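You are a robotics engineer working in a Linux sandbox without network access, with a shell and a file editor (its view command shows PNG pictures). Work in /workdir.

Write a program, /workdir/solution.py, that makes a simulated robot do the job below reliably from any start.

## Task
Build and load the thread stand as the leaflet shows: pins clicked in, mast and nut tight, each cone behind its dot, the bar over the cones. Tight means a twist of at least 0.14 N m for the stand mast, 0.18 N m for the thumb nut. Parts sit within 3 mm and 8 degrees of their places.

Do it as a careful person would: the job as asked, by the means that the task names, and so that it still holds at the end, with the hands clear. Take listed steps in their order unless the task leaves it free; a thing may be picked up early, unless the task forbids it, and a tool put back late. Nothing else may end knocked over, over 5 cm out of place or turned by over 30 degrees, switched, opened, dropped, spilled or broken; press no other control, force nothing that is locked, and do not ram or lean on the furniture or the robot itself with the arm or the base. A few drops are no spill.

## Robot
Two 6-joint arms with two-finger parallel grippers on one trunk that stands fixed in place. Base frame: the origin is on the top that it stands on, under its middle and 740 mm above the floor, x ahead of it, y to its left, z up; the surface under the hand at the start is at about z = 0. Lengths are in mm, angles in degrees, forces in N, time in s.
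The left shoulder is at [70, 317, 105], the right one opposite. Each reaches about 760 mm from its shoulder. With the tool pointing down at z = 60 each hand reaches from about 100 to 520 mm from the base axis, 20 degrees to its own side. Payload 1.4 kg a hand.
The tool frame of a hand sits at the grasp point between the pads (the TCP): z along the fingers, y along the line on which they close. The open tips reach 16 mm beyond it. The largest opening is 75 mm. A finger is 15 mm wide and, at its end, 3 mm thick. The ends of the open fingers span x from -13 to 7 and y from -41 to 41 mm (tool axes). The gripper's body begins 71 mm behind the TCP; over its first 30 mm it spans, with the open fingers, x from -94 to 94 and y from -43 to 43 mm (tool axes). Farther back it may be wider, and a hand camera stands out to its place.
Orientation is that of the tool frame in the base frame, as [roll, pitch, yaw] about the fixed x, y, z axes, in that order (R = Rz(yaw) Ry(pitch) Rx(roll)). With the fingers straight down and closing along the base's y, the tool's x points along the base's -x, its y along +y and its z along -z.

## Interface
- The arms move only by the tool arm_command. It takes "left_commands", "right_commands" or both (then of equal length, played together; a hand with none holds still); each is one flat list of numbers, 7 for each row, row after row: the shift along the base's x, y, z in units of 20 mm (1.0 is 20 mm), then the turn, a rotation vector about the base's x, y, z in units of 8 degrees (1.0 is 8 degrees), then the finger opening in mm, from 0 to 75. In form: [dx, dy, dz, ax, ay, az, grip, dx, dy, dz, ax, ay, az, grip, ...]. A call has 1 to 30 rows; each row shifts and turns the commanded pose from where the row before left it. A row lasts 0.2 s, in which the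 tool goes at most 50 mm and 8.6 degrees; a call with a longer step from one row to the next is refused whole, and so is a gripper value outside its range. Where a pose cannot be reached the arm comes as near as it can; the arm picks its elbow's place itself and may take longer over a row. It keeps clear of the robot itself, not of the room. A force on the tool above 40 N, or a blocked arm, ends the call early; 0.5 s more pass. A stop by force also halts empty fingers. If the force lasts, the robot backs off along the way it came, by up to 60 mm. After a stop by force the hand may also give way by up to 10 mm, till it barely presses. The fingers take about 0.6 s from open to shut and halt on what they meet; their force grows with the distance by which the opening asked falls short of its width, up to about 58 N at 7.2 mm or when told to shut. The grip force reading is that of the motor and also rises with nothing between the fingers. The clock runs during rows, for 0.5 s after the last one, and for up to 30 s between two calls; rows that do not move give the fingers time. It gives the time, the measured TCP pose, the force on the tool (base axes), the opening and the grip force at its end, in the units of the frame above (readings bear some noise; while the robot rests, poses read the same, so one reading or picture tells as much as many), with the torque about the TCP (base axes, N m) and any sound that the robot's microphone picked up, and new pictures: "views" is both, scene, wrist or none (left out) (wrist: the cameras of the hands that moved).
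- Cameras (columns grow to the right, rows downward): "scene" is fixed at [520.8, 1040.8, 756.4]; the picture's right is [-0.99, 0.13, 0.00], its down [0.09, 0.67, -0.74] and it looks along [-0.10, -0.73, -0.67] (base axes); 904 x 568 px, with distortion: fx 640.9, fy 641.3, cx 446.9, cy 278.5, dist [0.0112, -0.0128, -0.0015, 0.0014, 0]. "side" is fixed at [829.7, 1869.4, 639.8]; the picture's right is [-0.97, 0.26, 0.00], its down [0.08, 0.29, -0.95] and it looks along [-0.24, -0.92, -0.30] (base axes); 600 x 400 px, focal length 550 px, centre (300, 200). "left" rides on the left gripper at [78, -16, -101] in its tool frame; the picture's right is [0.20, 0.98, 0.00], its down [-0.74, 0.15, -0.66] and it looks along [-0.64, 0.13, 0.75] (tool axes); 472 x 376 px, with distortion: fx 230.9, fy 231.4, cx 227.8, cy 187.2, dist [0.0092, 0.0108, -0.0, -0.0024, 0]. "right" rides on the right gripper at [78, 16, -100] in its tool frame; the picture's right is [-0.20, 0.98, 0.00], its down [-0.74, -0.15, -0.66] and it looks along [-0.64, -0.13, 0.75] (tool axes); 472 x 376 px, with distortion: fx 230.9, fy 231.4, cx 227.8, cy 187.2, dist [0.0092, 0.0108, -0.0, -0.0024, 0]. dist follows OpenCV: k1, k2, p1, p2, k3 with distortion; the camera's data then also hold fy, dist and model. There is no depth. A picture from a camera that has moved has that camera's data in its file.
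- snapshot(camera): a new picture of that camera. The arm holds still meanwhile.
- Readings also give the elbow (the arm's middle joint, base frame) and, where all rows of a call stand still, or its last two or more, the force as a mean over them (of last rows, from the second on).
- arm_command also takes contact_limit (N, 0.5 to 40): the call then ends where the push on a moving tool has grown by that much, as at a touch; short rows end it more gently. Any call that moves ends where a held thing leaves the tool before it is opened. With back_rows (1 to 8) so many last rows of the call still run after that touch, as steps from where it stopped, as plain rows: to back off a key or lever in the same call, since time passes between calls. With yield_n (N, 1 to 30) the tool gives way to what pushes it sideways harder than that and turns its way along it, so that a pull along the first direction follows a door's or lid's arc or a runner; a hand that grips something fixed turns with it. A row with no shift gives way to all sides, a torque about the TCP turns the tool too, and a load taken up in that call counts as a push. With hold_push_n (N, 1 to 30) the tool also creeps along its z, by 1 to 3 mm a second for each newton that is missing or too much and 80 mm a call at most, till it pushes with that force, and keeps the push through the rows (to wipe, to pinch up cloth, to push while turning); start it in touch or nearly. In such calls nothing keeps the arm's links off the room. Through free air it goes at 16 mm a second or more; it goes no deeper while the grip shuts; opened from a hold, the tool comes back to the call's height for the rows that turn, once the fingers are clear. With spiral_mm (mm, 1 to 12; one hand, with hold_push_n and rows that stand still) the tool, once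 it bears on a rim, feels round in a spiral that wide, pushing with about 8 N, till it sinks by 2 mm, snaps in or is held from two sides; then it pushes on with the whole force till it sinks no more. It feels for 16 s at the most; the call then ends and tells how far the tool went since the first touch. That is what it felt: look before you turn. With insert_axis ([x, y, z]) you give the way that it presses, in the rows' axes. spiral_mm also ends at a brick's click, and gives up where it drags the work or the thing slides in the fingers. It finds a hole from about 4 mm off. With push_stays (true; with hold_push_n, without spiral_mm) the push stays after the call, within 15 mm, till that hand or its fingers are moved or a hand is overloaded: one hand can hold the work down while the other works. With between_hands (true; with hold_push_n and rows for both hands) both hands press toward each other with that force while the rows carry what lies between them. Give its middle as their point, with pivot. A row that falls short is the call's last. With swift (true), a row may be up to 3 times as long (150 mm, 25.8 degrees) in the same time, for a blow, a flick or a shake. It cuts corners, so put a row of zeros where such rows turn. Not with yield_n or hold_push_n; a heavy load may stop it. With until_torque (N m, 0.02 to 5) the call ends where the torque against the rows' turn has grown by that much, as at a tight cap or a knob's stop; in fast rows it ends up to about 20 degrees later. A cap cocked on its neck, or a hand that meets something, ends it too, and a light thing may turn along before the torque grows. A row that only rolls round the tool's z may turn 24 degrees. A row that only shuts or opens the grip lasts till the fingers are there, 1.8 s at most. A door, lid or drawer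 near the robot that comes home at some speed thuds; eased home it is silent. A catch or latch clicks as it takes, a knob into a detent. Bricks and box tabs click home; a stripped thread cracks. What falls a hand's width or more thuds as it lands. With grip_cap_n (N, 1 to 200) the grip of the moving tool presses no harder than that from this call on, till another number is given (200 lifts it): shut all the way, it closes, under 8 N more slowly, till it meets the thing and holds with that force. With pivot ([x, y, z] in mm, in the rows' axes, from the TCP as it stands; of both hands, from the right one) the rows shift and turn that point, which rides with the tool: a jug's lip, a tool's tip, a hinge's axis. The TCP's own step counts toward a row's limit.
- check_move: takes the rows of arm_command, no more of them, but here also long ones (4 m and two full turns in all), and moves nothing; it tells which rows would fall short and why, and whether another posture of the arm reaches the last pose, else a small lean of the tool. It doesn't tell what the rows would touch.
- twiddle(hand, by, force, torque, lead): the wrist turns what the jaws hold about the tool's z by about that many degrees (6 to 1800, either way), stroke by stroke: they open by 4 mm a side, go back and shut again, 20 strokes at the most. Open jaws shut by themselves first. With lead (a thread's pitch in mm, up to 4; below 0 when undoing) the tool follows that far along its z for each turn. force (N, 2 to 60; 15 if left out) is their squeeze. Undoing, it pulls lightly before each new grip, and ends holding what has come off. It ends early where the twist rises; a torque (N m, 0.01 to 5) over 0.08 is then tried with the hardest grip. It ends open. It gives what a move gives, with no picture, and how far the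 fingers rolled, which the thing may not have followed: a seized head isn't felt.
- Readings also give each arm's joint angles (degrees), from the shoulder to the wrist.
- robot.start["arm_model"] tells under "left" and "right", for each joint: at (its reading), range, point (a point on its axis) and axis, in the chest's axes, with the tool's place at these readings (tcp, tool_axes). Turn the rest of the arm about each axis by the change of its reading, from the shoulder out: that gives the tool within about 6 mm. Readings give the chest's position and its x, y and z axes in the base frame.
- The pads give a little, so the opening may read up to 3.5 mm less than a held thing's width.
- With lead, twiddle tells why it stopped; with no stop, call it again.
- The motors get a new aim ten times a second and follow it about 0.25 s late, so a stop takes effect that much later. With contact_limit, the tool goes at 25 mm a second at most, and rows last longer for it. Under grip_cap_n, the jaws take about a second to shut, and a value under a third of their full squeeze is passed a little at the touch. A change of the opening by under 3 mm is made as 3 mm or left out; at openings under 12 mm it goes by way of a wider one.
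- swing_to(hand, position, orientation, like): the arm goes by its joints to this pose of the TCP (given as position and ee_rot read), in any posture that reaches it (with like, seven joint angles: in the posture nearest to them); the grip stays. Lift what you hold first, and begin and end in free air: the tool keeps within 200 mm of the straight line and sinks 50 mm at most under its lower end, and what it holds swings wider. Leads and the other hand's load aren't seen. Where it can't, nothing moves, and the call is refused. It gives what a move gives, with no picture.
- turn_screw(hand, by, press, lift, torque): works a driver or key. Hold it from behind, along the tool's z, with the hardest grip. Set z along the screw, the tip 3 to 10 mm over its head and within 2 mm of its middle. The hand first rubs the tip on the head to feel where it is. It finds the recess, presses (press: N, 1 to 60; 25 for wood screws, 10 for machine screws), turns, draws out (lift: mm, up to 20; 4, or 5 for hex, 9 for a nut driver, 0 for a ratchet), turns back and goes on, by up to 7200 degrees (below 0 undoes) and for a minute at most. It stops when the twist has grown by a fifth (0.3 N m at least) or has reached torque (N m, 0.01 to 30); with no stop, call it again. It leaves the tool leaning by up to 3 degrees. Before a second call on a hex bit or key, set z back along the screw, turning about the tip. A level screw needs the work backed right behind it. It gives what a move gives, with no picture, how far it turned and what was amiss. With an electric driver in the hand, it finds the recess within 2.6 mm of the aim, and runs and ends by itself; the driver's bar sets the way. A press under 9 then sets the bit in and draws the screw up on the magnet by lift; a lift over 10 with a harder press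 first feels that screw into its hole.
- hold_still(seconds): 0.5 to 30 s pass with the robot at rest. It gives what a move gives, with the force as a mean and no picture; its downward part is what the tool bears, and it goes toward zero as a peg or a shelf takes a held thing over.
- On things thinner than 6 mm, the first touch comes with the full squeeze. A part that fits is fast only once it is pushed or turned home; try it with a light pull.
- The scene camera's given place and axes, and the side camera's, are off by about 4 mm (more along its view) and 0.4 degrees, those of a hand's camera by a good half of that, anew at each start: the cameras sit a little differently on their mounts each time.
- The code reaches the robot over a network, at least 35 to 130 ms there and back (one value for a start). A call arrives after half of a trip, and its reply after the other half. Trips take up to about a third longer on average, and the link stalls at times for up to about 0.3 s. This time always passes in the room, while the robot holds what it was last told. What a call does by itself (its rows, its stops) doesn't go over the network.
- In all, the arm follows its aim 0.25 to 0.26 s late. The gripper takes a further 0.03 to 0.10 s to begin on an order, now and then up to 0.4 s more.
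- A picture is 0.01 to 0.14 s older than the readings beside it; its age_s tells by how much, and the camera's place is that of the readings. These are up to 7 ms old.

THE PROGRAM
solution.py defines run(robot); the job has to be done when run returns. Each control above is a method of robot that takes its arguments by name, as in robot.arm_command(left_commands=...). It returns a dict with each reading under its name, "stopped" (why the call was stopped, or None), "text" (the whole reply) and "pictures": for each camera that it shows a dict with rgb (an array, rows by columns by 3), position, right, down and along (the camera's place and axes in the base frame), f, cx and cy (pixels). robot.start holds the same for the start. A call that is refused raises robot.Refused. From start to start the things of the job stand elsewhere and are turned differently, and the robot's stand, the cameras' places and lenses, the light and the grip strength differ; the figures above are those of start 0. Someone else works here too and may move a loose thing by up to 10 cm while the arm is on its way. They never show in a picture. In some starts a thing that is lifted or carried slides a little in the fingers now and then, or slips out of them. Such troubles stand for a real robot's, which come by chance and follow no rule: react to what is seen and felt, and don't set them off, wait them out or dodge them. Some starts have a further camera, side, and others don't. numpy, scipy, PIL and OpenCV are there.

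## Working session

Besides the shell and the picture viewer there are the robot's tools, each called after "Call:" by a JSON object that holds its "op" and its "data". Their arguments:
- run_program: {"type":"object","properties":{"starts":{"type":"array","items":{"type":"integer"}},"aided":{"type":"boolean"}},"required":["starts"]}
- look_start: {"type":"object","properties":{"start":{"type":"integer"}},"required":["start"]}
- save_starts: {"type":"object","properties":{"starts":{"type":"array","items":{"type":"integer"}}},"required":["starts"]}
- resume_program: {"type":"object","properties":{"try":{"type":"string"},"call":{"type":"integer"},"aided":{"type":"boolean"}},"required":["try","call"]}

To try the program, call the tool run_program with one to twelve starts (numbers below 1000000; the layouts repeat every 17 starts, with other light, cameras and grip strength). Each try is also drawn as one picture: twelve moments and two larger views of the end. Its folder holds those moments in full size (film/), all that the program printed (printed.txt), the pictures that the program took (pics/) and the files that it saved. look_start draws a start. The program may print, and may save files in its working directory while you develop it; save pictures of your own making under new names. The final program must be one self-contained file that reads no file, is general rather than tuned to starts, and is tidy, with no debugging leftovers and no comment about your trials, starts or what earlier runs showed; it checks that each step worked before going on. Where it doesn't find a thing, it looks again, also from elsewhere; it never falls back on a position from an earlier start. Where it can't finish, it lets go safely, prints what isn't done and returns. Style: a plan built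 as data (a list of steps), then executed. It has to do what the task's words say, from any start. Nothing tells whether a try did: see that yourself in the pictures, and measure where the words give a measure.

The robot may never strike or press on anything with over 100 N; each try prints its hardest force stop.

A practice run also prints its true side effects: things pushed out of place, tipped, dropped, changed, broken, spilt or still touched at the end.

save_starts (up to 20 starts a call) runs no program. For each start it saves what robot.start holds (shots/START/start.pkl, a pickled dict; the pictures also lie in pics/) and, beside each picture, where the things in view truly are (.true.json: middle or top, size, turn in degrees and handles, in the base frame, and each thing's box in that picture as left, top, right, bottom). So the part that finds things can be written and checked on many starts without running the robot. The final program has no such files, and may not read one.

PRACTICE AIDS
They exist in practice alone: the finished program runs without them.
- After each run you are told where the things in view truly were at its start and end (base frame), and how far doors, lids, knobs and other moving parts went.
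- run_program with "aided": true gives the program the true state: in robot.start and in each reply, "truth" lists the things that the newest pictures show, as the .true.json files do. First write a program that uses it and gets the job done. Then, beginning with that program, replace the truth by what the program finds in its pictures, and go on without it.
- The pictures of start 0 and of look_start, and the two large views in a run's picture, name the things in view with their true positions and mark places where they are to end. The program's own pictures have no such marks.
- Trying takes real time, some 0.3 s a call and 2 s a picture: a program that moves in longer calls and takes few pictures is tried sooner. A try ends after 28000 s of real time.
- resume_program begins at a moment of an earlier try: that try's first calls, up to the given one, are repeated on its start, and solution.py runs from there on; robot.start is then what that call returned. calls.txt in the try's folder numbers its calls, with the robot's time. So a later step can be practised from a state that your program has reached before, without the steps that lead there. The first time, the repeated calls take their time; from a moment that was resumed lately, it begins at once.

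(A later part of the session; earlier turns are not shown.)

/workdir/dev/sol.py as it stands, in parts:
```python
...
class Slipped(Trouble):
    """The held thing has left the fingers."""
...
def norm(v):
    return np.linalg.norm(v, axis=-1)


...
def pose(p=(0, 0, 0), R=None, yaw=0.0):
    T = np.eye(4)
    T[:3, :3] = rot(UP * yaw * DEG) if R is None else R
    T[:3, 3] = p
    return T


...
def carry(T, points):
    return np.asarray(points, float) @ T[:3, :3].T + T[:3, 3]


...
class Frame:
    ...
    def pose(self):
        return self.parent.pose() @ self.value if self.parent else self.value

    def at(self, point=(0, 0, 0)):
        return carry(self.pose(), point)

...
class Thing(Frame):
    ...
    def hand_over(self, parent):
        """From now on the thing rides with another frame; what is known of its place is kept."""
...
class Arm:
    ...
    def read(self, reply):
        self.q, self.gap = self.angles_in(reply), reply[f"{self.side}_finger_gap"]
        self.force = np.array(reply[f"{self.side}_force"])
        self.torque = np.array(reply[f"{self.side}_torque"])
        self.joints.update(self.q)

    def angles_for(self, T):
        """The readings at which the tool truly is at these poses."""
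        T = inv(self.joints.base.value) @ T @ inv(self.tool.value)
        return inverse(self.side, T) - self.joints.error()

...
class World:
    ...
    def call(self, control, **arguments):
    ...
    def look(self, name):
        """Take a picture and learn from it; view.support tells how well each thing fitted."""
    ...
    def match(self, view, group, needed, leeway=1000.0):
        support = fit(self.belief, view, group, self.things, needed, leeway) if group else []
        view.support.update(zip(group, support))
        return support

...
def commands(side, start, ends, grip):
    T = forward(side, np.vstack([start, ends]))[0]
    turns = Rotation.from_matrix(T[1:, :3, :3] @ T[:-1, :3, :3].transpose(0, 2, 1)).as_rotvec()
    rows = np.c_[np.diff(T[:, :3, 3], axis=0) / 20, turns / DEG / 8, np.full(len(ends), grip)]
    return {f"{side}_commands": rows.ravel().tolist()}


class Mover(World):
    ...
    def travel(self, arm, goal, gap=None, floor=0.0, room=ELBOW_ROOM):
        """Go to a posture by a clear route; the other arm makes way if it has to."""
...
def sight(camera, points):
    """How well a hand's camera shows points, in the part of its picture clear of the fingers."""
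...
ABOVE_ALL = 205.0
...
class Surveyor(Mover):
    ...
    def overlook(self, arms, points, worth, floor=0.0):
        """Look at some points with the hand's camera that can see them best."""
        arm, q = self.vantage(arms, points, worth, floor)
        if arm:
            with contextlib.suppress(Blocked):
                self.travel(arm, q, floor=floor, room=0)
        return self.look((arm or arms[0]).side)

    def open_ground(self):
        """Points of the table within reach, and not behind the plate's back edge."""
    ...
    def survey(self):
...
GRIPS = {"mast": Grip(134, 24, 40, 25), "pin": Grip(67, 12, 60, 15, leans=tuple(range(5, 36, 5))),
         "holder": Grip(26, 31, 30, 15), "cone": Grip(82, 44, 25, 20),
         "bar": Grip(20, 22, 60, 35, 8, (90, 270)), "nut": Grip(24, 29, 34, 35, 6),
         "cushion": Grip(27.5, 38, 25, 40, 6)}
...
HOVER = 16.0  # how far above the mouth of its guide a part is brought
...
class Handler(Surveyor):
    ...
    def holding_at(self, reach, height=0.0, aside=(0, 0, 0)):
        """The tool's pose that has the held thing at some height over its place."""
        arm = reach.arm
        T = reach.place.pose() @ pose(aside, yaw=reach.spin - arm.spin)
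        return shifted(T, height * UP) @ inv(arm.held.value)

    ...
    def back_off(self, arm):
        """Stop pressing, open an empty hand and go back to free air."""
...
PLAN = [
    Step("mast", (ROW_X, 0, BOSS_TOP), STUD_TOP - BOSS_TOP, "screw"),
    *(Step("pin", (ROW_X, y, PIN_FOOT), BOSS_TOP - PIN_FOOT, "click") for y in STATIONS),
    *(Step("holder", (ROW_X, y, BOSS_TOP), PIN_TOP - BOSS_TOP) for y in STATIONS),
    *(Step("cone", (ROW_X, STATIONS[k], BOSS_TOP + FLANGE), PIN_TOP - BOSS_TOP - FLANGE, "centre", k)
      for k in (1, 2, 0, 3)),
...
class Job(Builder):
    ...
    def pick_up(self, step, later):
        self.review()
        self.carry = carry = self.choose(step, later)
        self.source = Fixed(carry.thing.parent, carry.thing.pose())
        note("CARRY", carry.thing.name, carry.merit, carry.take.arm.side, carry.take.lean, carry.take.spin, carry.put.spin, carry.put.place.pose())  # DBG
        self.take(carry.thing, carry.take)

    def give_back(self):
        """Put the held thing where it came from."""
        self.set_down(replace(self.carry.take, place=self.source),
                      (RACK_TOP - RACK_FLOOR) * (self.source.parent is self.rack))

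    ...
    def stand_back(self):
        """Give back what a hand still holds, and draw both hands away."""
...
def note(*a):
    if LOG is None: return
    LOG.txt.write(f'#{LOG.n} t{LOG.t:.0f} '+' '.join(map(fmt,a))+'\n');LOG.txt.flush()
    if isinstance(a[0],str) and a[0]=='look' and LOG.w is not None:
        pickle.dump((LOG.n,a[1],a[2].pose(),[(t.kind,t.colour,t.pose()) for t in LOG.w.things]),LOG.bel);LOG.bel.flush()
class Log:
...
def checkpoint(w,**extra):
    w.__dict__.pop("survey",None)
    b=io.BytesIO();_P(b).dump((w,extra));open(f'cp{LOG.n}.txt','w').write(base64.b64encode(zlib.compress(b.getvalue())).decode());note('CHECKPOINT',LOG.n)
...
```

```bash
cd /workdir && cat dev/src/60_move.py; cat dev/rp.py dev/dry.py
```

```text
# ---------------------------------------------------------------- keeping clear

BACK_OF_TABLE = 350.0  # in the plate's frame
TRAVEL_MARGIN = 18.0
ELBOW_ROOM = 130.0  # between an arm that is about to work and the other one


class Space:
    """The room that one arm has with its fingers at some gap. With work (a thing and a pose for it),
    the empty hand is at that thing, and its fingertips may come close to what lies under it."""

    def __init__(self, world, arm, gap, floor=0.0, alone=False, work=None):
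        self.arm, self.floor = arm, floor
        self.hand, poses = hand_balls(arm.side, gap), {t: t.pose() for t in world.things}
        if work:
            poses.update([work])
        elif arm.held:
            balls = arm.held.shape.balls()
            balls[:, :3] = carry(arm.held.value, balls[:, :3])
            self.hand = np.vstack([self.hand, balls])
            del poses[arm.held]
        self.slack = np.r_[(self.hand[:, 2] > -10) * 9.0 * bool(work), np.zeros(LINK_BALLS)]
        self.solids = {t: (inv(T), t.shape, bool(work) and t.shape.distance(
            carry(inv(T), [work[1][:3, 3]]))[0] < 15) for t, T in poses.items()}
        self.back = inv(world.plate.pose())[0] if world.plate else np.zeros(4)
        other = world.other(arm)
        balls = shoulder_balls(other.side) if alone else other.balls()
        self.robot = np.vstack([POLE_BALLS + [0, 0, 0, 12], balls + [0, 0, 0, 24],
                                guard_balls(other.side)])

    def gaps(self, q):
        """For rows of readings, the least distances from the table and from each thing, and then
        from the floor that was asked for, the robot and the shunned postures."""
        balls = self.arm.balls_at(q, self.hand)
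        centres, radii = balls[..., :3].reshape(-1, 3), balls[..., 3].ravel()
        slack = np.tile(self.slack, len(balls))
        solid = np.full((1 + len(self.solids), len(centres)), 999.0)
        solid[0] = np.minimum(centres[:, 2] + slack, BACK_OF_TABLE - centres @ self.back[:3] - self.back[3])
        for row, (to_local, shape, under) in zip(solid[1:], self.solids.values()):
            local = carry(to_local, centres)
            near = ((local[:, 2] < shape.height + radii + 40)
                    & (norm(local[:, :2]) < shape.radius + radii + 40))
            if near.any():
                row[near] = shape.distance(local[near]) + under * slack[near]
        solid = (solid - radii).reshape(len(solid), len(balls), -1).min(2)
        count = len(self.hand)
        hand = balls[:, :count]
        low = (hand[..., 2] - hand[..., 3] + self.slack[:count]).min(1) - self.floor
        outer = np.concatenate([hand[:, ::3], balls[:, count - 1:-3]], 1)
        apart = cdist(outer[..., :3].reshape(-1, 3), self.robot[:, :3]) - self.robot[:, 3]
        apart = (apart.min(1).reshape(len(balls), -1) - outer[..., 3]).min(1)
        guard = np.tile(guard_balls(self.arm.side), (len(balls), 1, 1))
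        own = np.concatenate([balls[:, -10:] + [0, 0, 0, 10], guard], 1)
        inner = (norm(hand[:, :, None, :3] - own[:, None, :, :3]) - hand[:, :, None, 3]
                 - own[:, None, :, 3]).min((1, 2))
        shunned = 2.5 * cdist(q, self.arm.shunned).min(1, initial=99) - 15
        return np.c_[solid.T, low, apart, inner, shunned]

    def clearance(self, q):
        """The least distance from anything, for rows of readings; -99 where out of range."""
        q = np.atleast_2d(q)
        out, valid = np.full(len(q), -99.0), joint_margin(q) > 1.5
        if valid.any():
            out[valid] = self.gaps(q[valid]).min(1)
        return out

    def marks(self, q):
        """A few points of the arm, side by side, whose shift measures the length of a move."""
        balls = self.arm.balls_at(q, np.array([(0, 0, 0, 0), (80, 0, -100, 0), (0, 60, -60, 0)]))
        return balls[:, [0, 1, 2, 5], :3].reshape(len(balls), -1) / 2

    def passable(self, a, b, margin, ends):
        """Whether the straight way in joint space is clear. Near an end whose gaps are tight, half
        the margin will do, and less still for what makes them so."""
        length = norm(np.diff(self.marks(np.linspace(a, b, 5)), axis=0)).sum()
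        t = np.linspace(0, 1, 3 + int(length / 9))[:, None]
        ramps = np.minimum(ends[0] + 0.12 * length * t, ends[1] + 0.12 * length * (1 - t)) - 1
        needed = np.minimum(ramps, ramps[:, :-4].min(1, keepdims=True).clip(margin / 2, margin))
        q = a + t * (b - a)
        return all((self.gaps(q[k::4]) > needed[k::4]).all() for k in range(min(4, len(q))))

    def route(self, start, goal, rng, margin=TRAVEL_MARGIN):
        """A short clear chain of postures over a random road map, or None. Each link that proves
        blocked makes those like it dearer."""
        ends = self.gaps(np.array([start, goal]))
        if self.passable(start, goal, margin, ends):
            return [goal]
        near = []
        for T in self.arm.tool_at(np.array([start, goal])):
            for k in range(70):
                by = rng.normal(size=3) * k * [0.8, 0.8, 0] + UP * rng.uniform(10, 50 + 2 * k)
                lean = -T[:3, 1] * rng.uniform(0, 0.5 * k) * DEG + UP * rng.normal() * k * 0.4 * DEG
                near.append(shifted(turned(T, lean, T[:3, 3]), by))
        nodes = np.vstack([self.arm.angles_for(np.array(near)), postures(self.arm, rng, 250)])
        nodes = np.vstack([start, goal, nodes[self.clearance(nodes) > margin + 3]])
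        ends = np.vstack([ends, np.full((len(nodes), ends.shape[1]), 99)])
        marks = self.marks(nodes)
        apart, clear = cdist(marks, marks) + 0.6 * cdist(nodes, nodes), set()
        cost, likeness = 25 + apart * (1 + apart / 3000), np.exp(-apart / 100)
        for _ in range(500):
            length, before = dijkstra(cost, indices=1, return_predecessors=True)
            if not np.isfinite(length[0]):
                break
            chain = [0]
            while chain[-1] != 1:
                chain.append(before[chain[-1]])
            for a, b in zip(chain, chain[1:]):
                if (a, b) not in clear and not self.passable(*nodes[[a, b]], margin, ends[[a, b]]):
                    alike = np.outer(likeness[a], likeness[b])
                    cost += 40 * (alike + alike.T)
                    cost[a, b] = cost[b, a] = np.inf
                    break
                clear.add((a, b))
            else:
                return list(nodes[chain[1:]])
        return None


def postures(arm, rng, count, heights=(130, 380), reach=(170, 520), pitches=(5, 65)):
    """Random postures with the fingers' closing line level."""
    azimuth = -SIGN[arm.side] * rng.uniform(-75, 100, count)
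    poses = [tool_pose(arm_base(arm.side) * [1, 1, 0] + rng.uniform(*reach) * towards(a)
                       + UP * rng.uniform(*heights), a + rng.normal() * 35, rng.uniform(*pitches))
             for a in azimuth]
    q = arm.angles_for(np.array(poses))
    return q[(joint_margin(q) > 4) & (q[:, 1] > -40)]


# ---------------------------------------------------------------- moving

def rows_along(side, start, path, pace):
    """The angles at which the rows end that lead through a list of angles, easing in and out."""
    fine = np.vstack([start] + [np.linspace(a, b, 2 + int(np.abs(b - a).max() * 2))[1:]
                                for a, b in zip([start, *path], path)])
    T = forward(side, fine)[0]
    turns = Rotation.from_matrix(T[1:, :3, :3] @ T[:-1, :3, :3].transpose(0, 2, 1)).magnitude()
    steps = np.maximum(norm(np.diff(T[:, :3, 3], axis=0)), turns / DEG * 5.5)
    steps = np.maximum(steps, np.abs(np.diff(fine, axis=0)).max(1) * 4.5) + 1e-9
    way = np.r_[0, np.cumsum(steps)]
    middle = way[1:] - steps / 2
    speed = np.minimum(pace, np.sqrt(40 + 22 * np.minimum(middle, way[-1] - middle)))
    clock = np.r_[0, np.cumsum(steps / speed)]
    ticks = np.linspace(0, clock[-1], 2 + int(clock[-1]))[1:]
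    return np.stack([np.interp(ticks, clock, angles) for angles in fine.T], 1)


def commands(side, start, ends, grip):
    T = forward(side, np.vstack([start, ends]))[0]
    turns = Rotation.from_matrix(T[1:, :3, :3] @ T[:-1, :3, :3].transpose(0, 2, 1)).as_rotvec()
    rows = np.c_[np.diff(T[:, :3, 3], axis=0) / 20, turns / DEG / 8, np.full(len(ends), grip)]
    return {f"{side}_commands": rows.ravel().tolist()}


class Mover(World):
    """Moves the arms: along planned routes, along lines, and in fine steps."""

    def __init__(self, robot):
        super().__init__(robot)
        self.rng, self.busy = np.random.default_rng(0), self.arms["right"]

    def play(self, arm, ends, **options):
        """Command one row for each set of angles; returns why the robot stopped short, if it did."""
        self.busy = arm
        for k in range(0, len(ends), 30):
            part = ends[k:k + 30]
            reply = self.call("arm_command", **options, **commands(arm.side, arm.aim, part, arm.grip))
            arm.aim = part[-1]
            if reply["stopped"] or "out of reach" in reply["text"]:
                arm.aim = arm.q.copy()
                return reply["stopped"] or "out of reach"
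        return None

    def proceed(self, arm, ends):
        stop = self.play(arm, ends)
        if stop == "out of reach":
            arm.shunned = np.vstack([arm.shunned, arm.q])
        if stop and "left the tool" in stop:
            if arm.held:
                raise Slipped(arm.held)
        elif stop:
            raise Trouble(f"the {arm.side} arm fell short ({stop})")

    def follow(self, arm, path, pace=40.0, push=None):
        """Go through a list of angles, leading each joint by the lag of its friction. With push,
        the hand is expected to bear on something, and presses down by that much."""
        aims, before, moved = [], arm.q, np.abs(path[-1] - arm.q).max()
        for q in path:
            way = np.sign(q - before) * (np.abs(q - before) > 0.04)
            arm.way, before = np.where(way, way, arm.way / 2), q
            aims.append(q + arm.lag * arm.way + arm.give(q, push or 0))
        self.proceed(arm, rows_along(arm.side, arm.aim, aims, pace))
        if push is None:
            arm.learn((path[-1] - arm.q).clip(-1.5, 1.5), way, moved)

    def set_grip(self, arm, gap, **options):
        arm.grip = float(np.clip(gap, 0, OPEN))
        self.play(arm, arm.aim[None], **options)

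    def relax(self, arm):
        """Stop pressing and twisting."""
        arm.way = np.zeros(6)
        self.play(arm, rows_along(arm.side, arm.aim, [arm.q], 20))

    def line(self, arm, T):
        """Readings along the straight line from the tool's pose to T."""
        start = arm.tool.pose()
        count = 1 + int(norm(T[:3, 3] - start[:3, 3]) / 10 + angle_between(start, T) / 4)
        q = arm.angles_for(np.array([blend(start, T, (k + 1) / count) for k in range(count)]))
        if joint_margin(q).min() < 0:
            raise Trouble(f"the {arm.side} arm cannot reach along its line")
        return q

    def steer(self, arm, T, pace=12.0, push=None):
        self.follow(arm, self.line(arm, T), pace, push)

    def alight(self, arm, T):
        """Come down to T with a run-up in every joint, so that their friction acts the same way
        each time, and as it will on the way further down."""
        q, above = arm.angles_for(np.array([T, shifted(T, 2 * UP)]))
        self.follow(arm, [above + 0.25 * np.sign(above - q), q], 7)

    def settle(self, arm, T, within, height):
        """Steer until the tool is that near to T, sideways and in height, or nearly so."""
        for leniency in np.linspace(1, 2.2, 9):
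            miss = T[:3, 3] - arm.tool.at()
            note("  settle", miss, angle_between(T, arm.tool.pose()))  # DBG
            if max(norm(miss[:2]) / within, abs(miss[2]) / height,
                   angle_between(T, arm.tool.pose()) / 2) < leniency:
                return
            self.steer(arm, T)
        raise Trouble(f"the {arm.side} hand does not get to its place")

    def travel(self, arm, goal, gap=None, floor=0.0, room=ELBOW_ROOM):
        """Go to a posture by a clear route; the other arm makes way if it has to."""
        gap, other = min(arm.gap, OPEN) if gap is None else gap, self.other(arm)
        if joint_margin(goal) < 0:
            raise Blocked(f"the {arm.side} arm does not reach that far")
        for attempt in range(4):
            if attempt == 1 or attempt == 0 and arm.distance(goal, other) < room:
                self.make_way(other, arm.sweep(goal), floor)
            space = Space(self, arm, max(gap, arm.gap), floor=floor)
            path = space.route(arm.q, goal, self.rng, TRAVEL_MARGIN - 3 * attempt)
            if path:
                arm.parked, arm.refuge = False, None
                if not arm.held:
                    arm.grip = gap
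                self.follow(arm, path, 28 if arm.held else 42)
                arm.refuge = arm.tool.pose()
                return
        raise Blocked(f"there is no clear way for the {arm.side} arm")

    def make_way(self, arm, points, floor=0.0):
        """Draw an arm back to a posture far from some points."""
        space = Space(self, arm, arm.gap, floor=floor)
        q = postures(arm, self.rng, 400, (240, 320), (170, 300))
        mine = arm.balls_at(q, space.hand[::-6])[:, :-3, :3]
        apart = cdist(mine.reshape(-1, 3), points).min(1).reshape(len(q), -1)
        merit = (apart.min(1).clip(0, 330) + 0.3 * apart.clip(0, 330).mean(1) - 0.5 * np.abs(q[:, 0] - 10)
                 - 0.4 * np.abs(q[:, 4] - 90) - 0.3 * np.abs(q[:, 5])
                 + 20 * (space.clearance(q) - TRAVEL_MARGIN - 12).clip(None, 0))
        for k in np.argsort(-merit)[:3]:
            path = space.route(arm.q, q[k], self.rng)
            if path:
                arm.refuge = None
                self.follow(arm, path)
                arm.parked = True
                return

    def rise(self, arm):
        """Lift a hand from its first pose to above all that stands on the table."""
        T, base = arm.tool.pose(), arm_base(arm.side)
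        azimuth = bearing(T[:3, 3] - base)
        lifted = tool_pose(T[:3, 3] + 55 * UP, bearing(-T[:3, 0]), 18)
        high = tool_pose(base * [1, 1, 0] + 290 * towards(azimuth) + 265 * UP, azimuth, 35)
        self.follow(arm, [*self.line(arm, lifted), arm.angles_for(high)[0]], 25)

    def vantage(self, arms, points, worth, floor=0.0):
        """The arm and posture from which a hand's camera sees the most worth of some points."""
        best = (0, None, None)
        for arm in arms:
            q = postures(arm, self.rng, 500, (max(floor, 60) + 30, 330), (130, 460), (-20, 50))
            q = q[Space(self, arm, arm.gap, floor=floor).clearance(q) > TRAVEL_MARGIN + 4]
            for angles, T in zip(q, arm.tool_at(q) @ arm.camera.value):
                merit = worth @ sight(T, points) / (1 + norm(angles - arm.q) / 900)
                best = max(best, (merit, arm, angles), key=lambda entry: entry[0])
        return best[1:]


def sight(camera, points):
    """How well a hand's camera shows points, in the part of its picture clear of the fingers."""
    x, y, z = carry(inv(camera), points).T
    rays = points - camera[:3, 3]
    steep = np.clip(-unit(rays)[:, 2] / 0.6, 0, 1)
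    return ((np.abs(x) < 0.9 * z) & (y > -0.7 * z) & (y < -0.2 * z)) * steep \
        * np.clip(380 / norm(rays), 0, 1) ** 2


import sys;sys.path.insert(0,'/workdir/dev')
from vt import *
class R: pass
def world_of(L,cls=World):
    r=R();r.start=L[0][2];return cls(r)
def feed(w,e):
    if 'left_position' in e[2]:
        for a in w.arms.values(): a.read(e[2])
def tonepic(v):
    pal=np.array([(128,95,65),(110,110,110),(255,255,255),(0,0,0),(130,200,180),(255,100,170),(230,200,0),(0,160,0),(200,0,0),(0,0,220)],np.uint8)
    im=pal[v.tones()];im[v.hidden()>0]//=2;im[v.hidden()>0,2]+=90;return im
def aims(L):
    """yield (i, side, aim q, read q, joint torque) from a log, tracking the commanded pose"""
    w=world_of(L);C={s:forward(s,w.arms[s].q)[0][0] for s in SIGN}
    for i,e in enumerate(L[1:],1):
        if 'left_position' not in e[2]: continue
        feed(w,e)
        for s in SIGN:
            rows=e[1].get(s+'_commands')
            if rows is None: continue
            for r in np.reshape(rows,(-1,7)): C[s]=pose(C[s][:3,3]+20*r[:3],rot(r[3:6]*8*DEG)@C[s][:3,:3])
            a=w.arms[s];T,P,A=[x[0] for x in forward(s,a.q)]
            tau=np.cross(A,T[:3,3]-P)@a.force/1000+A@a.torque
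            if e[2]['stopped'] or 'out of reach' in e[2]['text']: C[s]=T;continue
            yield i,s,inverse(s,C[s])[0],a.q,tau
import sol as _sol
def load_cp(path):
    import base64,zlib,io
    _sol.LOG=None
    return _sol._U(io.BytesIO(zlib.decompress(base64.b64decode(open(path).read())))).load()
def aims2(L,cp):
    w,_=load_cp(cp);C={s:forward(s,w.arms[s].aim)[0][0] for s in SIGN}
    for i,e in enumerate(L[1:],1):
        if 'left_position' not in e[2]: continue
        feed(w,e)
        for s in SIGN:
            rows=e[1].get(s+'_commands')
            if rows is None: continue
            for r in np.reshape(rows,(-1,7)): C[s]=pose(C[s][:3,3]+20*r[:3],rot(r[3:6]*8*DEG)@C[s][:3,:3])
            a=w.arms[s];T,P,A=[x[0] for x in forward(s,a.q)]
            yield i,s,inverse(s,C[s])[0],a.q,np.cross(A,T[:3,3]-P)@a.force/1000+A@a.torque
"""kinematic dry run of the job: no robot, no pictures"""
import sys;sys.path.insert(0,'/workdir/dev')
from tw import *
import sol,collections
class V:
    support=collections.defaultdict(lambda:(100,1.0))
class Dry(Job):
    trace=''
    def play(s,arm,ends,**o):
        s.busy=arm;arm.aim=arm.q=np.array(ends[-1]);arm.joints.q=arm.q
        arm.gap=max(arm.grip,s.width) if arm.grip==0 else arm.grip
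    def follow(s,arm,path,pace=0,push=None): s.play(arm,path)
    def look(s,name,picture=None): return V()
    def review(s): return V()
    def reconsider(s,*a): pass
    def seek(s,*a): s.lost=None
    def lower(s,reach):
        super().lower(reach)
        if reach.arm.held.kind=='mast': s.steer(reach.arm,s.holding_at(reach,4.2))
    def centre_in_hand(s,arm): pass
    def close_on(s,reach,thing,sq): s.width=reach.grip.width;s.set_grip(reach.arm,0)
    def check_hold(s,arm): pass
    def click(s,reach): s.sounds="snap"
    def screw(s,*a): pass
    def inspect(s,*a): pass
    def swivel(s,bar): bar.value=pose(bar.value[:3,3])
    def choose(s,step,later):
        c=super().choose(step,later);s.trace+=f' {c.take.arm.side[0]}{c.take.lean:.0f}h{c.take.grip.height:.0f}/{c.merit:.0f}'+('' if c.put.place.parent is s.plate else '>')
        return c
    def recover(s,t):
        if not s.trace.endswith(f'[{str(t)[:22]}]'): s.trace+=f'[{str(t)[:22]}]'
        super().recover(t)
sol.note=lambda *a:None
sol.checkpoint=lambda *a:None
def world(n,kind):
    w=layout(n,Dry);w.dots=THREAD_COLOURS
    for a in w.arms.values(): w.rise(a)
    for s in PLAN:
        if s.kind==kind: break
        P=[t for t in w.all(s.kind) if t.parent is not w.plate];P[0].put(w.plate,pose(s.foot),spread());w.done.add(s)
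    return w
def fell(w,t,rng):
    balls=t.shape.balls()
    def room(T):
        pts=carry(T,balls[:,:3]);feet=np.vstack([POLE_BALLS[:1],*(foot_balls(s)[:1] for s in SIGN)])
        return min(min((o.shape.distance(carry(inv(o.pose()),pts))-balls[:,3]).min() for o in w.things if o is not t),(cdist(pts,feet[:,:3])-feet[:,3]-balls[:,3:]).min()-15,pts[:,0].min()-40)
    while True:
        p=t.at()+rng.uniform(0,.6)*(w.plate.at()-t.at())
        T=pose((*(p[:2]+rng.normal(size=2)*40),0),yaw=rng.uniform(0,360))@FALLEN[t.kind]
        if room(T)>0: break
    if t.kind=='cone':
        apex=carry(T,(0,0,360))*[1,1,0];sense=rng.choice([-1,1])
        for k in range(int(rng.uniform(0,45)/.3)):
            N=turned(T,sense*UP*.3*DEG,apex)
            if room(N)<0: break
            T=N
    t.put(w.table,T,spread());return T,room(T)
```

```bash
cd /workdir && for d in $(ls -d runs/02[0-25-8]_start* | sort -V); do [ -f $d/notes.txt ] && python3 - $d <<'E'
import sys,re
d=sys.argv[1];L=open(d+'/notes.txt').read().split('\n');out=[];closed=None;seen=False
H={'mast':134,'pin':67,'holder':26,'cone':82,'bar':20,'nut':24,'cushion':27.5}
for l in L:
    m=re.match(r'#(\d+) t(\d+) closed (?:\w+ )?(mast|pin|holder|cone|bar|nut|cushion) \S+ P\[\S+ \S+ (\S+)\]',l)
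    if m: closed=(int(m[2]),m[3],float(m[4]));k=0;seen=False;continue
    m=re.match(r'#(\d+) t(\d+) inhand P\[\S+ \S+ (\S+)\]',l)
    if m and closed:
        k+=1
        if k<=2 and not seen and float(m[3])-closed[2]>(4.5 if closed[1]=='cone' else 2.8): out.append(f'{closed[1]}:{k}:{float(m[3])-closed[2]:.0f}');seen=True
    m=re.match(r'#(\d+) t(\d+) TROUBLE the (?:\w+ )?(\w+) has slipped',l)
    if m: out.append(f'{m[3]}:OUT{k}')
if out: print(d[5:],*out)
E
done; ls -d runs/02[0-25-8]_start* | wc -l; cat dev/src/85_fasten.py | sed -n 1,136p
```

```text
020_start5 bar:OUT1 bar:OUT0
020_start8 cone:OUT1
020_start9 cone:OUT0
020_start13 bar:OUT0
025_start35 mast:1:15
025_start48 mast:1:22
025_start51 nut:2:4
026_start35 holder:2:10 cone:OUT0 bar:OUT0
026_start39 holder:OUT0 bar:OUT0
026_start43 pin:1:14
026_start52 cone:2:6 bar:OUT1
027_start53 holder:2:5 cone:OUT1
028_start64 cone:1:34
028_start66 mast:OUT0
028_start76 mast:OUT1
65
# ---------------------------------------------------------------- fastening

TIGHT = {"mast": 0.14, "nut": 0.18}  # N m
TWIST_MARGIN = 0.08
# Points on the edges of the shut fingers, from their tip back.
PUSHER = np.array([(0, 0, 17.0)] + [(x, side * y, z) for z, far, y in
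                                    ((17, -5, 3), (11, -10.5, 4), (5, -16, 5), (-1, -21.5, 6), (-7, -27, 7))
                                    for x in (5, far) for side in (-1, 1)])


class Builder(Handler):
    """Fastens the parts that are in their places."""

    def arc(self, reach, thing, start, end, lift=0.0, **options):
        """Turn the hand about a thing's axis from one spin to another, lifted on the way."""
        spins = np.linspace(start, end, 2 + int(abs(end - start) / 5))[1:]
        poses = np.array([reach.tool(thing, spin) for spin in spins])
        poses[:-3, 2, 3] += lift
        self.follow(reach.arm, reach.arm.angles_for(poses), **options)

    def stroke_ends(self, reach, thing):
        """The spins between which the hand can turn freely about a thing."""
        space = Space(self, reach.arm, reach.gap, work=(thing, thing.pose()))
        ends = []
        for sense in (1, -1):
            spins = reach.spin + sense * np.arange(0, 61, 5)
            merit = comfort(space, np.array([reach.tool(thing, spin) for spin in spins]))
            free = np.cumprod(merit[1:] >= min(0, reach.merit - 2)).sum()
            ends.append(spins[max(free, 3)])
        return ends

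    def screw(self, reach, thing, seat):
        """Turn a part clockwise, stroke by stroke, till two strokes in a row end against its seat.
        The squeeze is such that the pads slip before the thread comes to harm."""
        arm, grip, spin = reach.arm, reach.grip, reach.spin
        first, last = self.stroke_ends(reach, thing)
        idle, tight, squeeze = [], 0, grip.squeeze
        for stroke in range(45):
            push = 2 * (stroke < 3)
            self.arc(reach, thing, spin, last, pace=16 if tight or push else 28, push=push)
            twist = arm.torque[2] - np.median(idle or [0.1])
            note("stroke", spin, last, twist, arm.torque[2], arm.force, thing.value[:3, 3])  # DBG
            tight = tight + 1 if twist > TIGHT[thing.kind] + TWIST_MARGIN else 0
            if not tight and twist > 0.15:
                squeeze += 5
            if push or twist > 0.1:
                self.relax(arm)
            self.set_grip(arm, grip.loose)
            spin = reach.spin if tight == 2 else min(last + 30, first) if tight else first
            self.arc(reach, thing, last, spin, 4, pace=38)
            idle.append(-arm.torque[2])
            self.belief.loosen(thing.index, spread(z=0.5))
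            self.expect(arm, thing, 0.3)
            if tight == 2:
                if thing.value[2, 3] > seat + 2.5:
                    raise Trouble(f"the {thing.name} binds above its seat")
                return
            self.settle(arm, reach.tool(thing, spin), 2, 1.5)
            self.close_on(reach, thing, squeeze)
        raise Trouble(f"the {thing.name} does not get tight")

    def centre(self, reach):
        """Set a part that has some play down again till it stands in the middle of its place."""
        for allowed in np.linspace(0.9, 1.8, 11):
            self.check_hold(reach.arm)
            note("centre", self.offset(reach))  # DBG
            if norm(self.offset(reach)[:2]) < allowed:
                return
            self.steer(reach.arm, self.holding_at(reach, 9))
            self.alight(reach.arm, self.holding_at(reach, 4))
            self.lower(reach)

    def skew(self, bar):
        """By how much the bar is turned from the row of the cones."""
        return wrap(bearing((inv(self.plate.pose()) @ bar.pose())[:3, 0]), 180)

    def shove(self, bar, turn):
        """The arm and the tool's poses with which shut fingers best turn the bar on the mast."""
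        best, T = (-99.0, None, None), bar.pose()
        turns = np.linspace(-4 * np.sign(turn), turn, 3 + int(abs(turn) / 5))
        for arm in self.arms.values():
            spaces = [Space(self, arm, 0, alone=True, work=(bar, T @ pose(yaw=turns[k] + 5 * np.sign(turn))))
                      for k in (0, -1)]
            for end, lean in itertools.product((-125, -95, 95, 125), (20, 30, 40)):
                side = np.sign(end * turn)
                poses = []
                for P in (T @ pose(yaw=angle) for angle in turns):
                    tip = carry(P, (side * 11, end, -7))
                    heading = bearing(tip - arm_base(arm.side))
                    tool = tool_pose((0, 0, 0), heading, lean)
                    finger = carry(tool, PUSHER)
                    finger = finger[finger[:, 2] < finger[:, 2].min() + 17]
                    out = side * P[:3, 0]
                    poses.append(shifted(tool, tip - finger[0] - out * ((finger - finger[0]) @ out).min()))
                poses = np.array([shifted(poses[0], 35 * UP), *poses, shifted(poses[-1], 35 * UP)])
                merit = min(comfort(spaces[0], poses[:2]).min(), comfort(spaces[1], poses[-2:]).min(),
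                            ease(arm.angles_for(poses)).min() + 6) + 0.03 * abs(end) \
                    + 4 * (unit(poses[-2, :3, 2] * [1, 1, 0]) @ -out)
                best = max(best, (merit, arm, poses), key=lambda entry: entry[0])
        note("shove", turn, best[0], best[1].side, best[2][1], best[2][-2])  # DBG
        if best[0] < -30:
            raise Trouble("no arm can turn the bar")
        return best[1:]

    def swivel(self, bar):
        """Push the bar round till it lies over the cones."""
        for allowed in np.linspace(1.5, 4, 7):
            self.look("scene")
            skew = self.skew(bar)
            note("skew", skew, bar.value)  # DBG
            if abs(skew) < allowed:
                return
            turn = -skew * (0.92 if abs(skew) > 15 else 1)
            arm, poses = self.shove(bar, turn)
            self.travel(arm, arm.angles_for(poses[0])[0], 0)
            self.look(arm.side)
            self.steer(arm, poses[1])
            self.follow(arm, arm.angles_for(poses[2:-1]), 4)
            bar.value = bar.value @ pose(yaw=turn)
            self.belief.loosen(bar.index, spread(0.2, 0, 0.5, 4))
            self.steer(arm, poses[-3])
            self.steer(arm, shifted(arm.tool.pose(), 35 * UP))
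            self.look(arm.side)
        raise Trouble("the bar does not stay over the cones")

    def click(self, reach):
        """Press a part down harder and harder till it clicks home."""
        arm, rest = reach.arm, reach.arm.aim
        for _ in range(14):
            note("click", arm.force, self.offset(reach))  # DBG
            if ("snap" in self.sounds or arm.force[2] > 33
                    or self.play(arm, arm.aim + np.outer((0.5, 1), arm.give(arm.q, 3)))):
                break
        self.play(arm, rows_along(arm.side, arm.aim, [rest], 20))
```

```bash
cd /workdir && grep -l DROPPED tmp/*.py; cat tmp/e12.py; cat $(grep -l DROPPED tmp/*.py | tail -1); cat dev/build.py; ls dev; cat dev/src/../log.py 2>/dev/null | head -80
```

```text
tmp/e14.py
tmp/e15.py
import traceback
def run(robot):
    if 'STATE' in globals():
        w,x=restore(robot);w.survey=lambda:None
    else:
        r=Log(robot);w=r.w=Job(r)
    try: w.execute(PLAN)
    except Exception as e:
        note('FAIL',traceback.format_exc());print('FAIL',repr(e))
import traceback
class Done(Exception): pass
class DJob(Job):
    def take(s,thing,reach):
        if thing.kind=='cone' and thing in s.dropped and not lying(thing.pose()): raise Done()
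        super().take(thing,reach)
        if thing in s.dropped or (thing.kind!='cone' and any(t.kind==thing.kind for t in s.dropped)): return
        s.dropped.append(thing);arm=reach.arm;best=(-99,None)
        for spot in itertools.islice(free_spots(s,thing,[arm],pose()),150):
            room=min(o.shape.distance(carry(inv(o.pose()),[spot.pose()[:3,3]]))[0] for o in s.things if o is not thing)
            T=spot.pose()@pose((0,0,25),rot((32*DEG,0,0)))
            qs=arm.angles_for(np.array([T@pose(yaw=y)@inv(thing.value) for y in range(0,360,20)]))
            m=np.minimum(Space(s,arm,arm.gap).clearance(qs),20)+ease(qs)
            if m.max()>12: best=max(best,(min(room,110)+s.rng.uniform(0,10),qs[m.argmax()]),key=lambda e:e[0])
        s.travel(arm,best[1]);s.set_grip(arm,75);s.call('hold_still',seconds=1);s.set_grip(arm,0)
        note('DROPPED',thing.name,thing.at());arm.refuge=None
        raise Slipped(thing)
def run(robot):
    r=Log(robot);w=r.w=DJob(r);w.dropped=[]
    try:
        w.survey()
        for step in [PLAN[9],PLAN[10],PLAN[11]]:
            try: w.achieve(step,[]);note('RESULT done',step)
            except Done: note('RESULT righted',step)
            except Trouble as t:
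                note('RESULT failed',step,t);w.stand_back();w.lost=None
        w.stand_back()
    except Exception as e:
        note('FAIL',traceback.format_exc());print('FAIL',repr(e))
"""build.py [experiment.py [checkpoint file]] | final"""
import glob,sys,re
src=''.join(open(f).read() for f in sorted(glob.glob('/workdir/dev/src/*.py')))
log=open('/workdir/dev/log.py').read()
open('/workdir/dev/sol.py','w').write(src+log)
if sys.argv[1:]==['final']:
    open('/workdir/solution.py','w').write(''.join(l for l in src.splitlines(True) if not l.rstrip().endswith('# DBG')).rstrip()+'\n')
elif len(sys.argv)>1:
    state=''
    if len(sys.argv)>2: state=f"STATE_N={re.search(r'cp(\d+)',sys.argv[2])[1]}\nSTATE='{open(sys.argv[2]).read()}'\n"
    open('/workdir/solution.py','w').write(src+log+open(sys.argv[1]).read()+state)
base.py
build.py
cam.py
dry.py
ed.py
eng0.py
exp1.py
exp2.py
fake.py
held.py
kin0.py
lint.py
log.py
mont.py
nt.sh
ortho.py
ov.py
platefit.py
plot.py
rp.py
shapefit.py
sol.py
src
tr.sh
tw.py
vt.py


import pickle, time, io, base64, zlib
np.set_printoptions(precision=2,suppress=True,linewidth=200)
LOG=None
def fmt(a):
    if isinstance(a,View): return ' '.join(f'{t.kind[:3]}{n}/{s:.1f}' for t,(n,s) in a.support.items() if n>12)
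    if isinstance(a,float): return '%.2f'%a
    if isinstance(a,np.ndarray) and a.shape==(4,4): return 'P'+fmt(a[:3,3])+fmt(rotvec(a[:3,:3])/DEG)
    if isinstance(a,np.ndarray): return '['+' '.join('%.2f'%x for x in a.ravel())+']'
    return str(a)
def note(*a):
    if LOG is None: return
    LOG.txt.write(f'#{LOG.n} t{LOG.t:.0f} '+' '.join(map(fmt,a))+'\n');LOG.txt.flush()
    if isinstance(a[0],str) and a[0]=='look' and LOG.w is not None:
        pickle.dump((LOG.n,a[1],a[2].pose(),[(t.kind,t.colour,t.pose()) for t in LOG.w.things]),LOG.bel);LOG.bel.flush()
class Log:
    def __init__(s,robot,n=0):
        global LOG;LOG=s
        s.r=robot;s.start=robot.start;s.Refused=robot.Refused;s.f=open('log.pkl','wb');s.n=n;s.t=0;s.w=None
        s.txt=open('notes.txt','w');s.bel=open('belief.pkl','wb')
        pickle.dump(('start',{},robot.start,n),s.f)
    def __getattr__(s,name):
        def f(**k):
            r=getattr(s.r,name)(**k);s.n+=1;s.t=r.get('t',s.t);s.last=r
            pickle.dump((name,k,r,s.n),s.f);s.f.flush()
            extra=[l for l in r.get('text','').split('\n') if l.strip() and not re.match(r'(t:|left_|right_|chest|stops so far|(left|right) joints allow)',l)]
            if name!='snapshot' and (r.get('stopped') or extra): note('  REPLY',name,r.get('stopped'),extra)
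            return r
        return f
class _P(pickle.Pickler):
    def persistent_id(s,o):
        if isinstance(o,type) and globals().get(o.__name__) is o and o.__name__!='Rotation': return o.__name__
        if o is LOG: return 'LOG'
class _U(pickle.Unpickler):
    def persistent_load(s,n): return globals()[n]
def checkpoint(w,**extra):
    w.__dict__.pop("survey",None)
    b=io.BytesIO();_P(b).dump((w,extra));open(f'cp{LOG.n}.txt','w').write(base64.b64encode(zlib.compress(b.getvalue())).decode());note('CHECKPOINT',LOG.n)
def restore(robot):
    Log(robot,STATE_N);w,extra=_U(io.BytesIO(zlib.decompress(base64.b64decode(STATE)))).load();LOG.w=w
    for t in w.things:
        t.shape=cone_shape(t.colour) if t.kind=='cone' else plate_shape(w.dots) if t.kind=='plate' else SHAPES[t.kind]
    return w,extra
def status(w,arm,tag=''):
    T,P,A=[x[0] for x in forward(arm.side,arm.q)];tau=np.cross(A,T[:3,3]-P)@arm.force/1000+A@arm.torque
    rel=inv(w.plate.pose())@arm.held.pose() if arm.held else inv(w.plate.pose())@arm.tool.pose()
    note(tag,'foot',rel[:3,3],'axis',rel[:2,2]/DEG,'lag',arm.aim-arm.q,'F',arm.force,'T',arm.torque,'gap',arm.gap,'plate',w.plate.at()[:2],bearing(w.plate.pose()[:3,0]))
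```

```bash
cd /workdir && cat > tmp/e20.py <<'E'
import traceback
class DJob(Job):
    dropping=None
    def proceed(s,arm,ends):
        if s.dropping and arm.held and len(ends)>4:
            k=min(s.dropping,len(ends)-2);s.dropping=None;part=ends[:k+2]
            c=commands(arm.side,arm.aim,part,0);key=f'{arm.side}_commands';rows=np.reshape(c[key],(-1,7));rows[k-1:,6]=GRIPS[arm.held.kind].width+8
            s.busy=arm;s.call('arm_command',**{key:rows.ravel().tolist()});arm.aim=part[-1];arm.grip=0
            note('DROPPED',arm.held.name,k,len(ends),arm.held.at())
            raise Slipped(arm.held)
        super().proceed(arm,ends)
def run(robot):
    r=Log(robot);w=r.w=DJob(r);rng=np.random.default_rng(int(abs(robot.start['left_position'][0])*100+abs(robot.start['right_position'][1])*10))
    try:
        w.survey()
        order=[PLAN[0],PLAN[1+rng.integers(4)],PLAN[1+rng.integers(4)]]+[PLAN[k] for k in rng.permutation([5+rng.integers(4),5+rng.integers(4),9+rng.integers(2),11+rng.integers(2),13,14,15])]
        for step in order:
            try:
                w.pick_up(step,[]);w.dropping=int(rng.integers(2,10));reach=w.carry.put
                w.travel(reach.arm,reach.arm.angles_for(w.holding_at(reach,step.mouth+HOVER))[0])
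                note('NOT DROPPED');w.give_back()
            except Slipped as t:
                thing,arm=t.thing,w.busy;thing.hand_over(w.table);arm.held=None;w.lost=thing;w.dropping=None
                try:
                    w.back_off(arm);w.call('hold_still',seconds=4);checkpoint(w)
                    points=w.open_ground();worth=0.02+np.exp(-(norm(points[:,:2]-thing.at()[:2])/140)**2)
                    w.look(arm.side)
                    for k in range(3):
                        close=w.overlook(list(w.arms.values()),points,worth,ABOVE_ALL);worth*=1-0.7*sight(close.pose(),points);w.look('scene')
                except Trouble as t2: note('TROUBLE',t2)
                note('SAMPLE END',thing.name)
                w.things.remove(thing);w.lost=None
            except Trouble as t:
                note('TROUBLE',t);w.dropping=None;w.stand_back()
        w.stand_back()
    except Exception as e:
        note('FAIL',traceback.format_exc());print('FAIL',repr(e))
E
python3 dev/build.py tmp/e20.py
```

```text
(no output)
```

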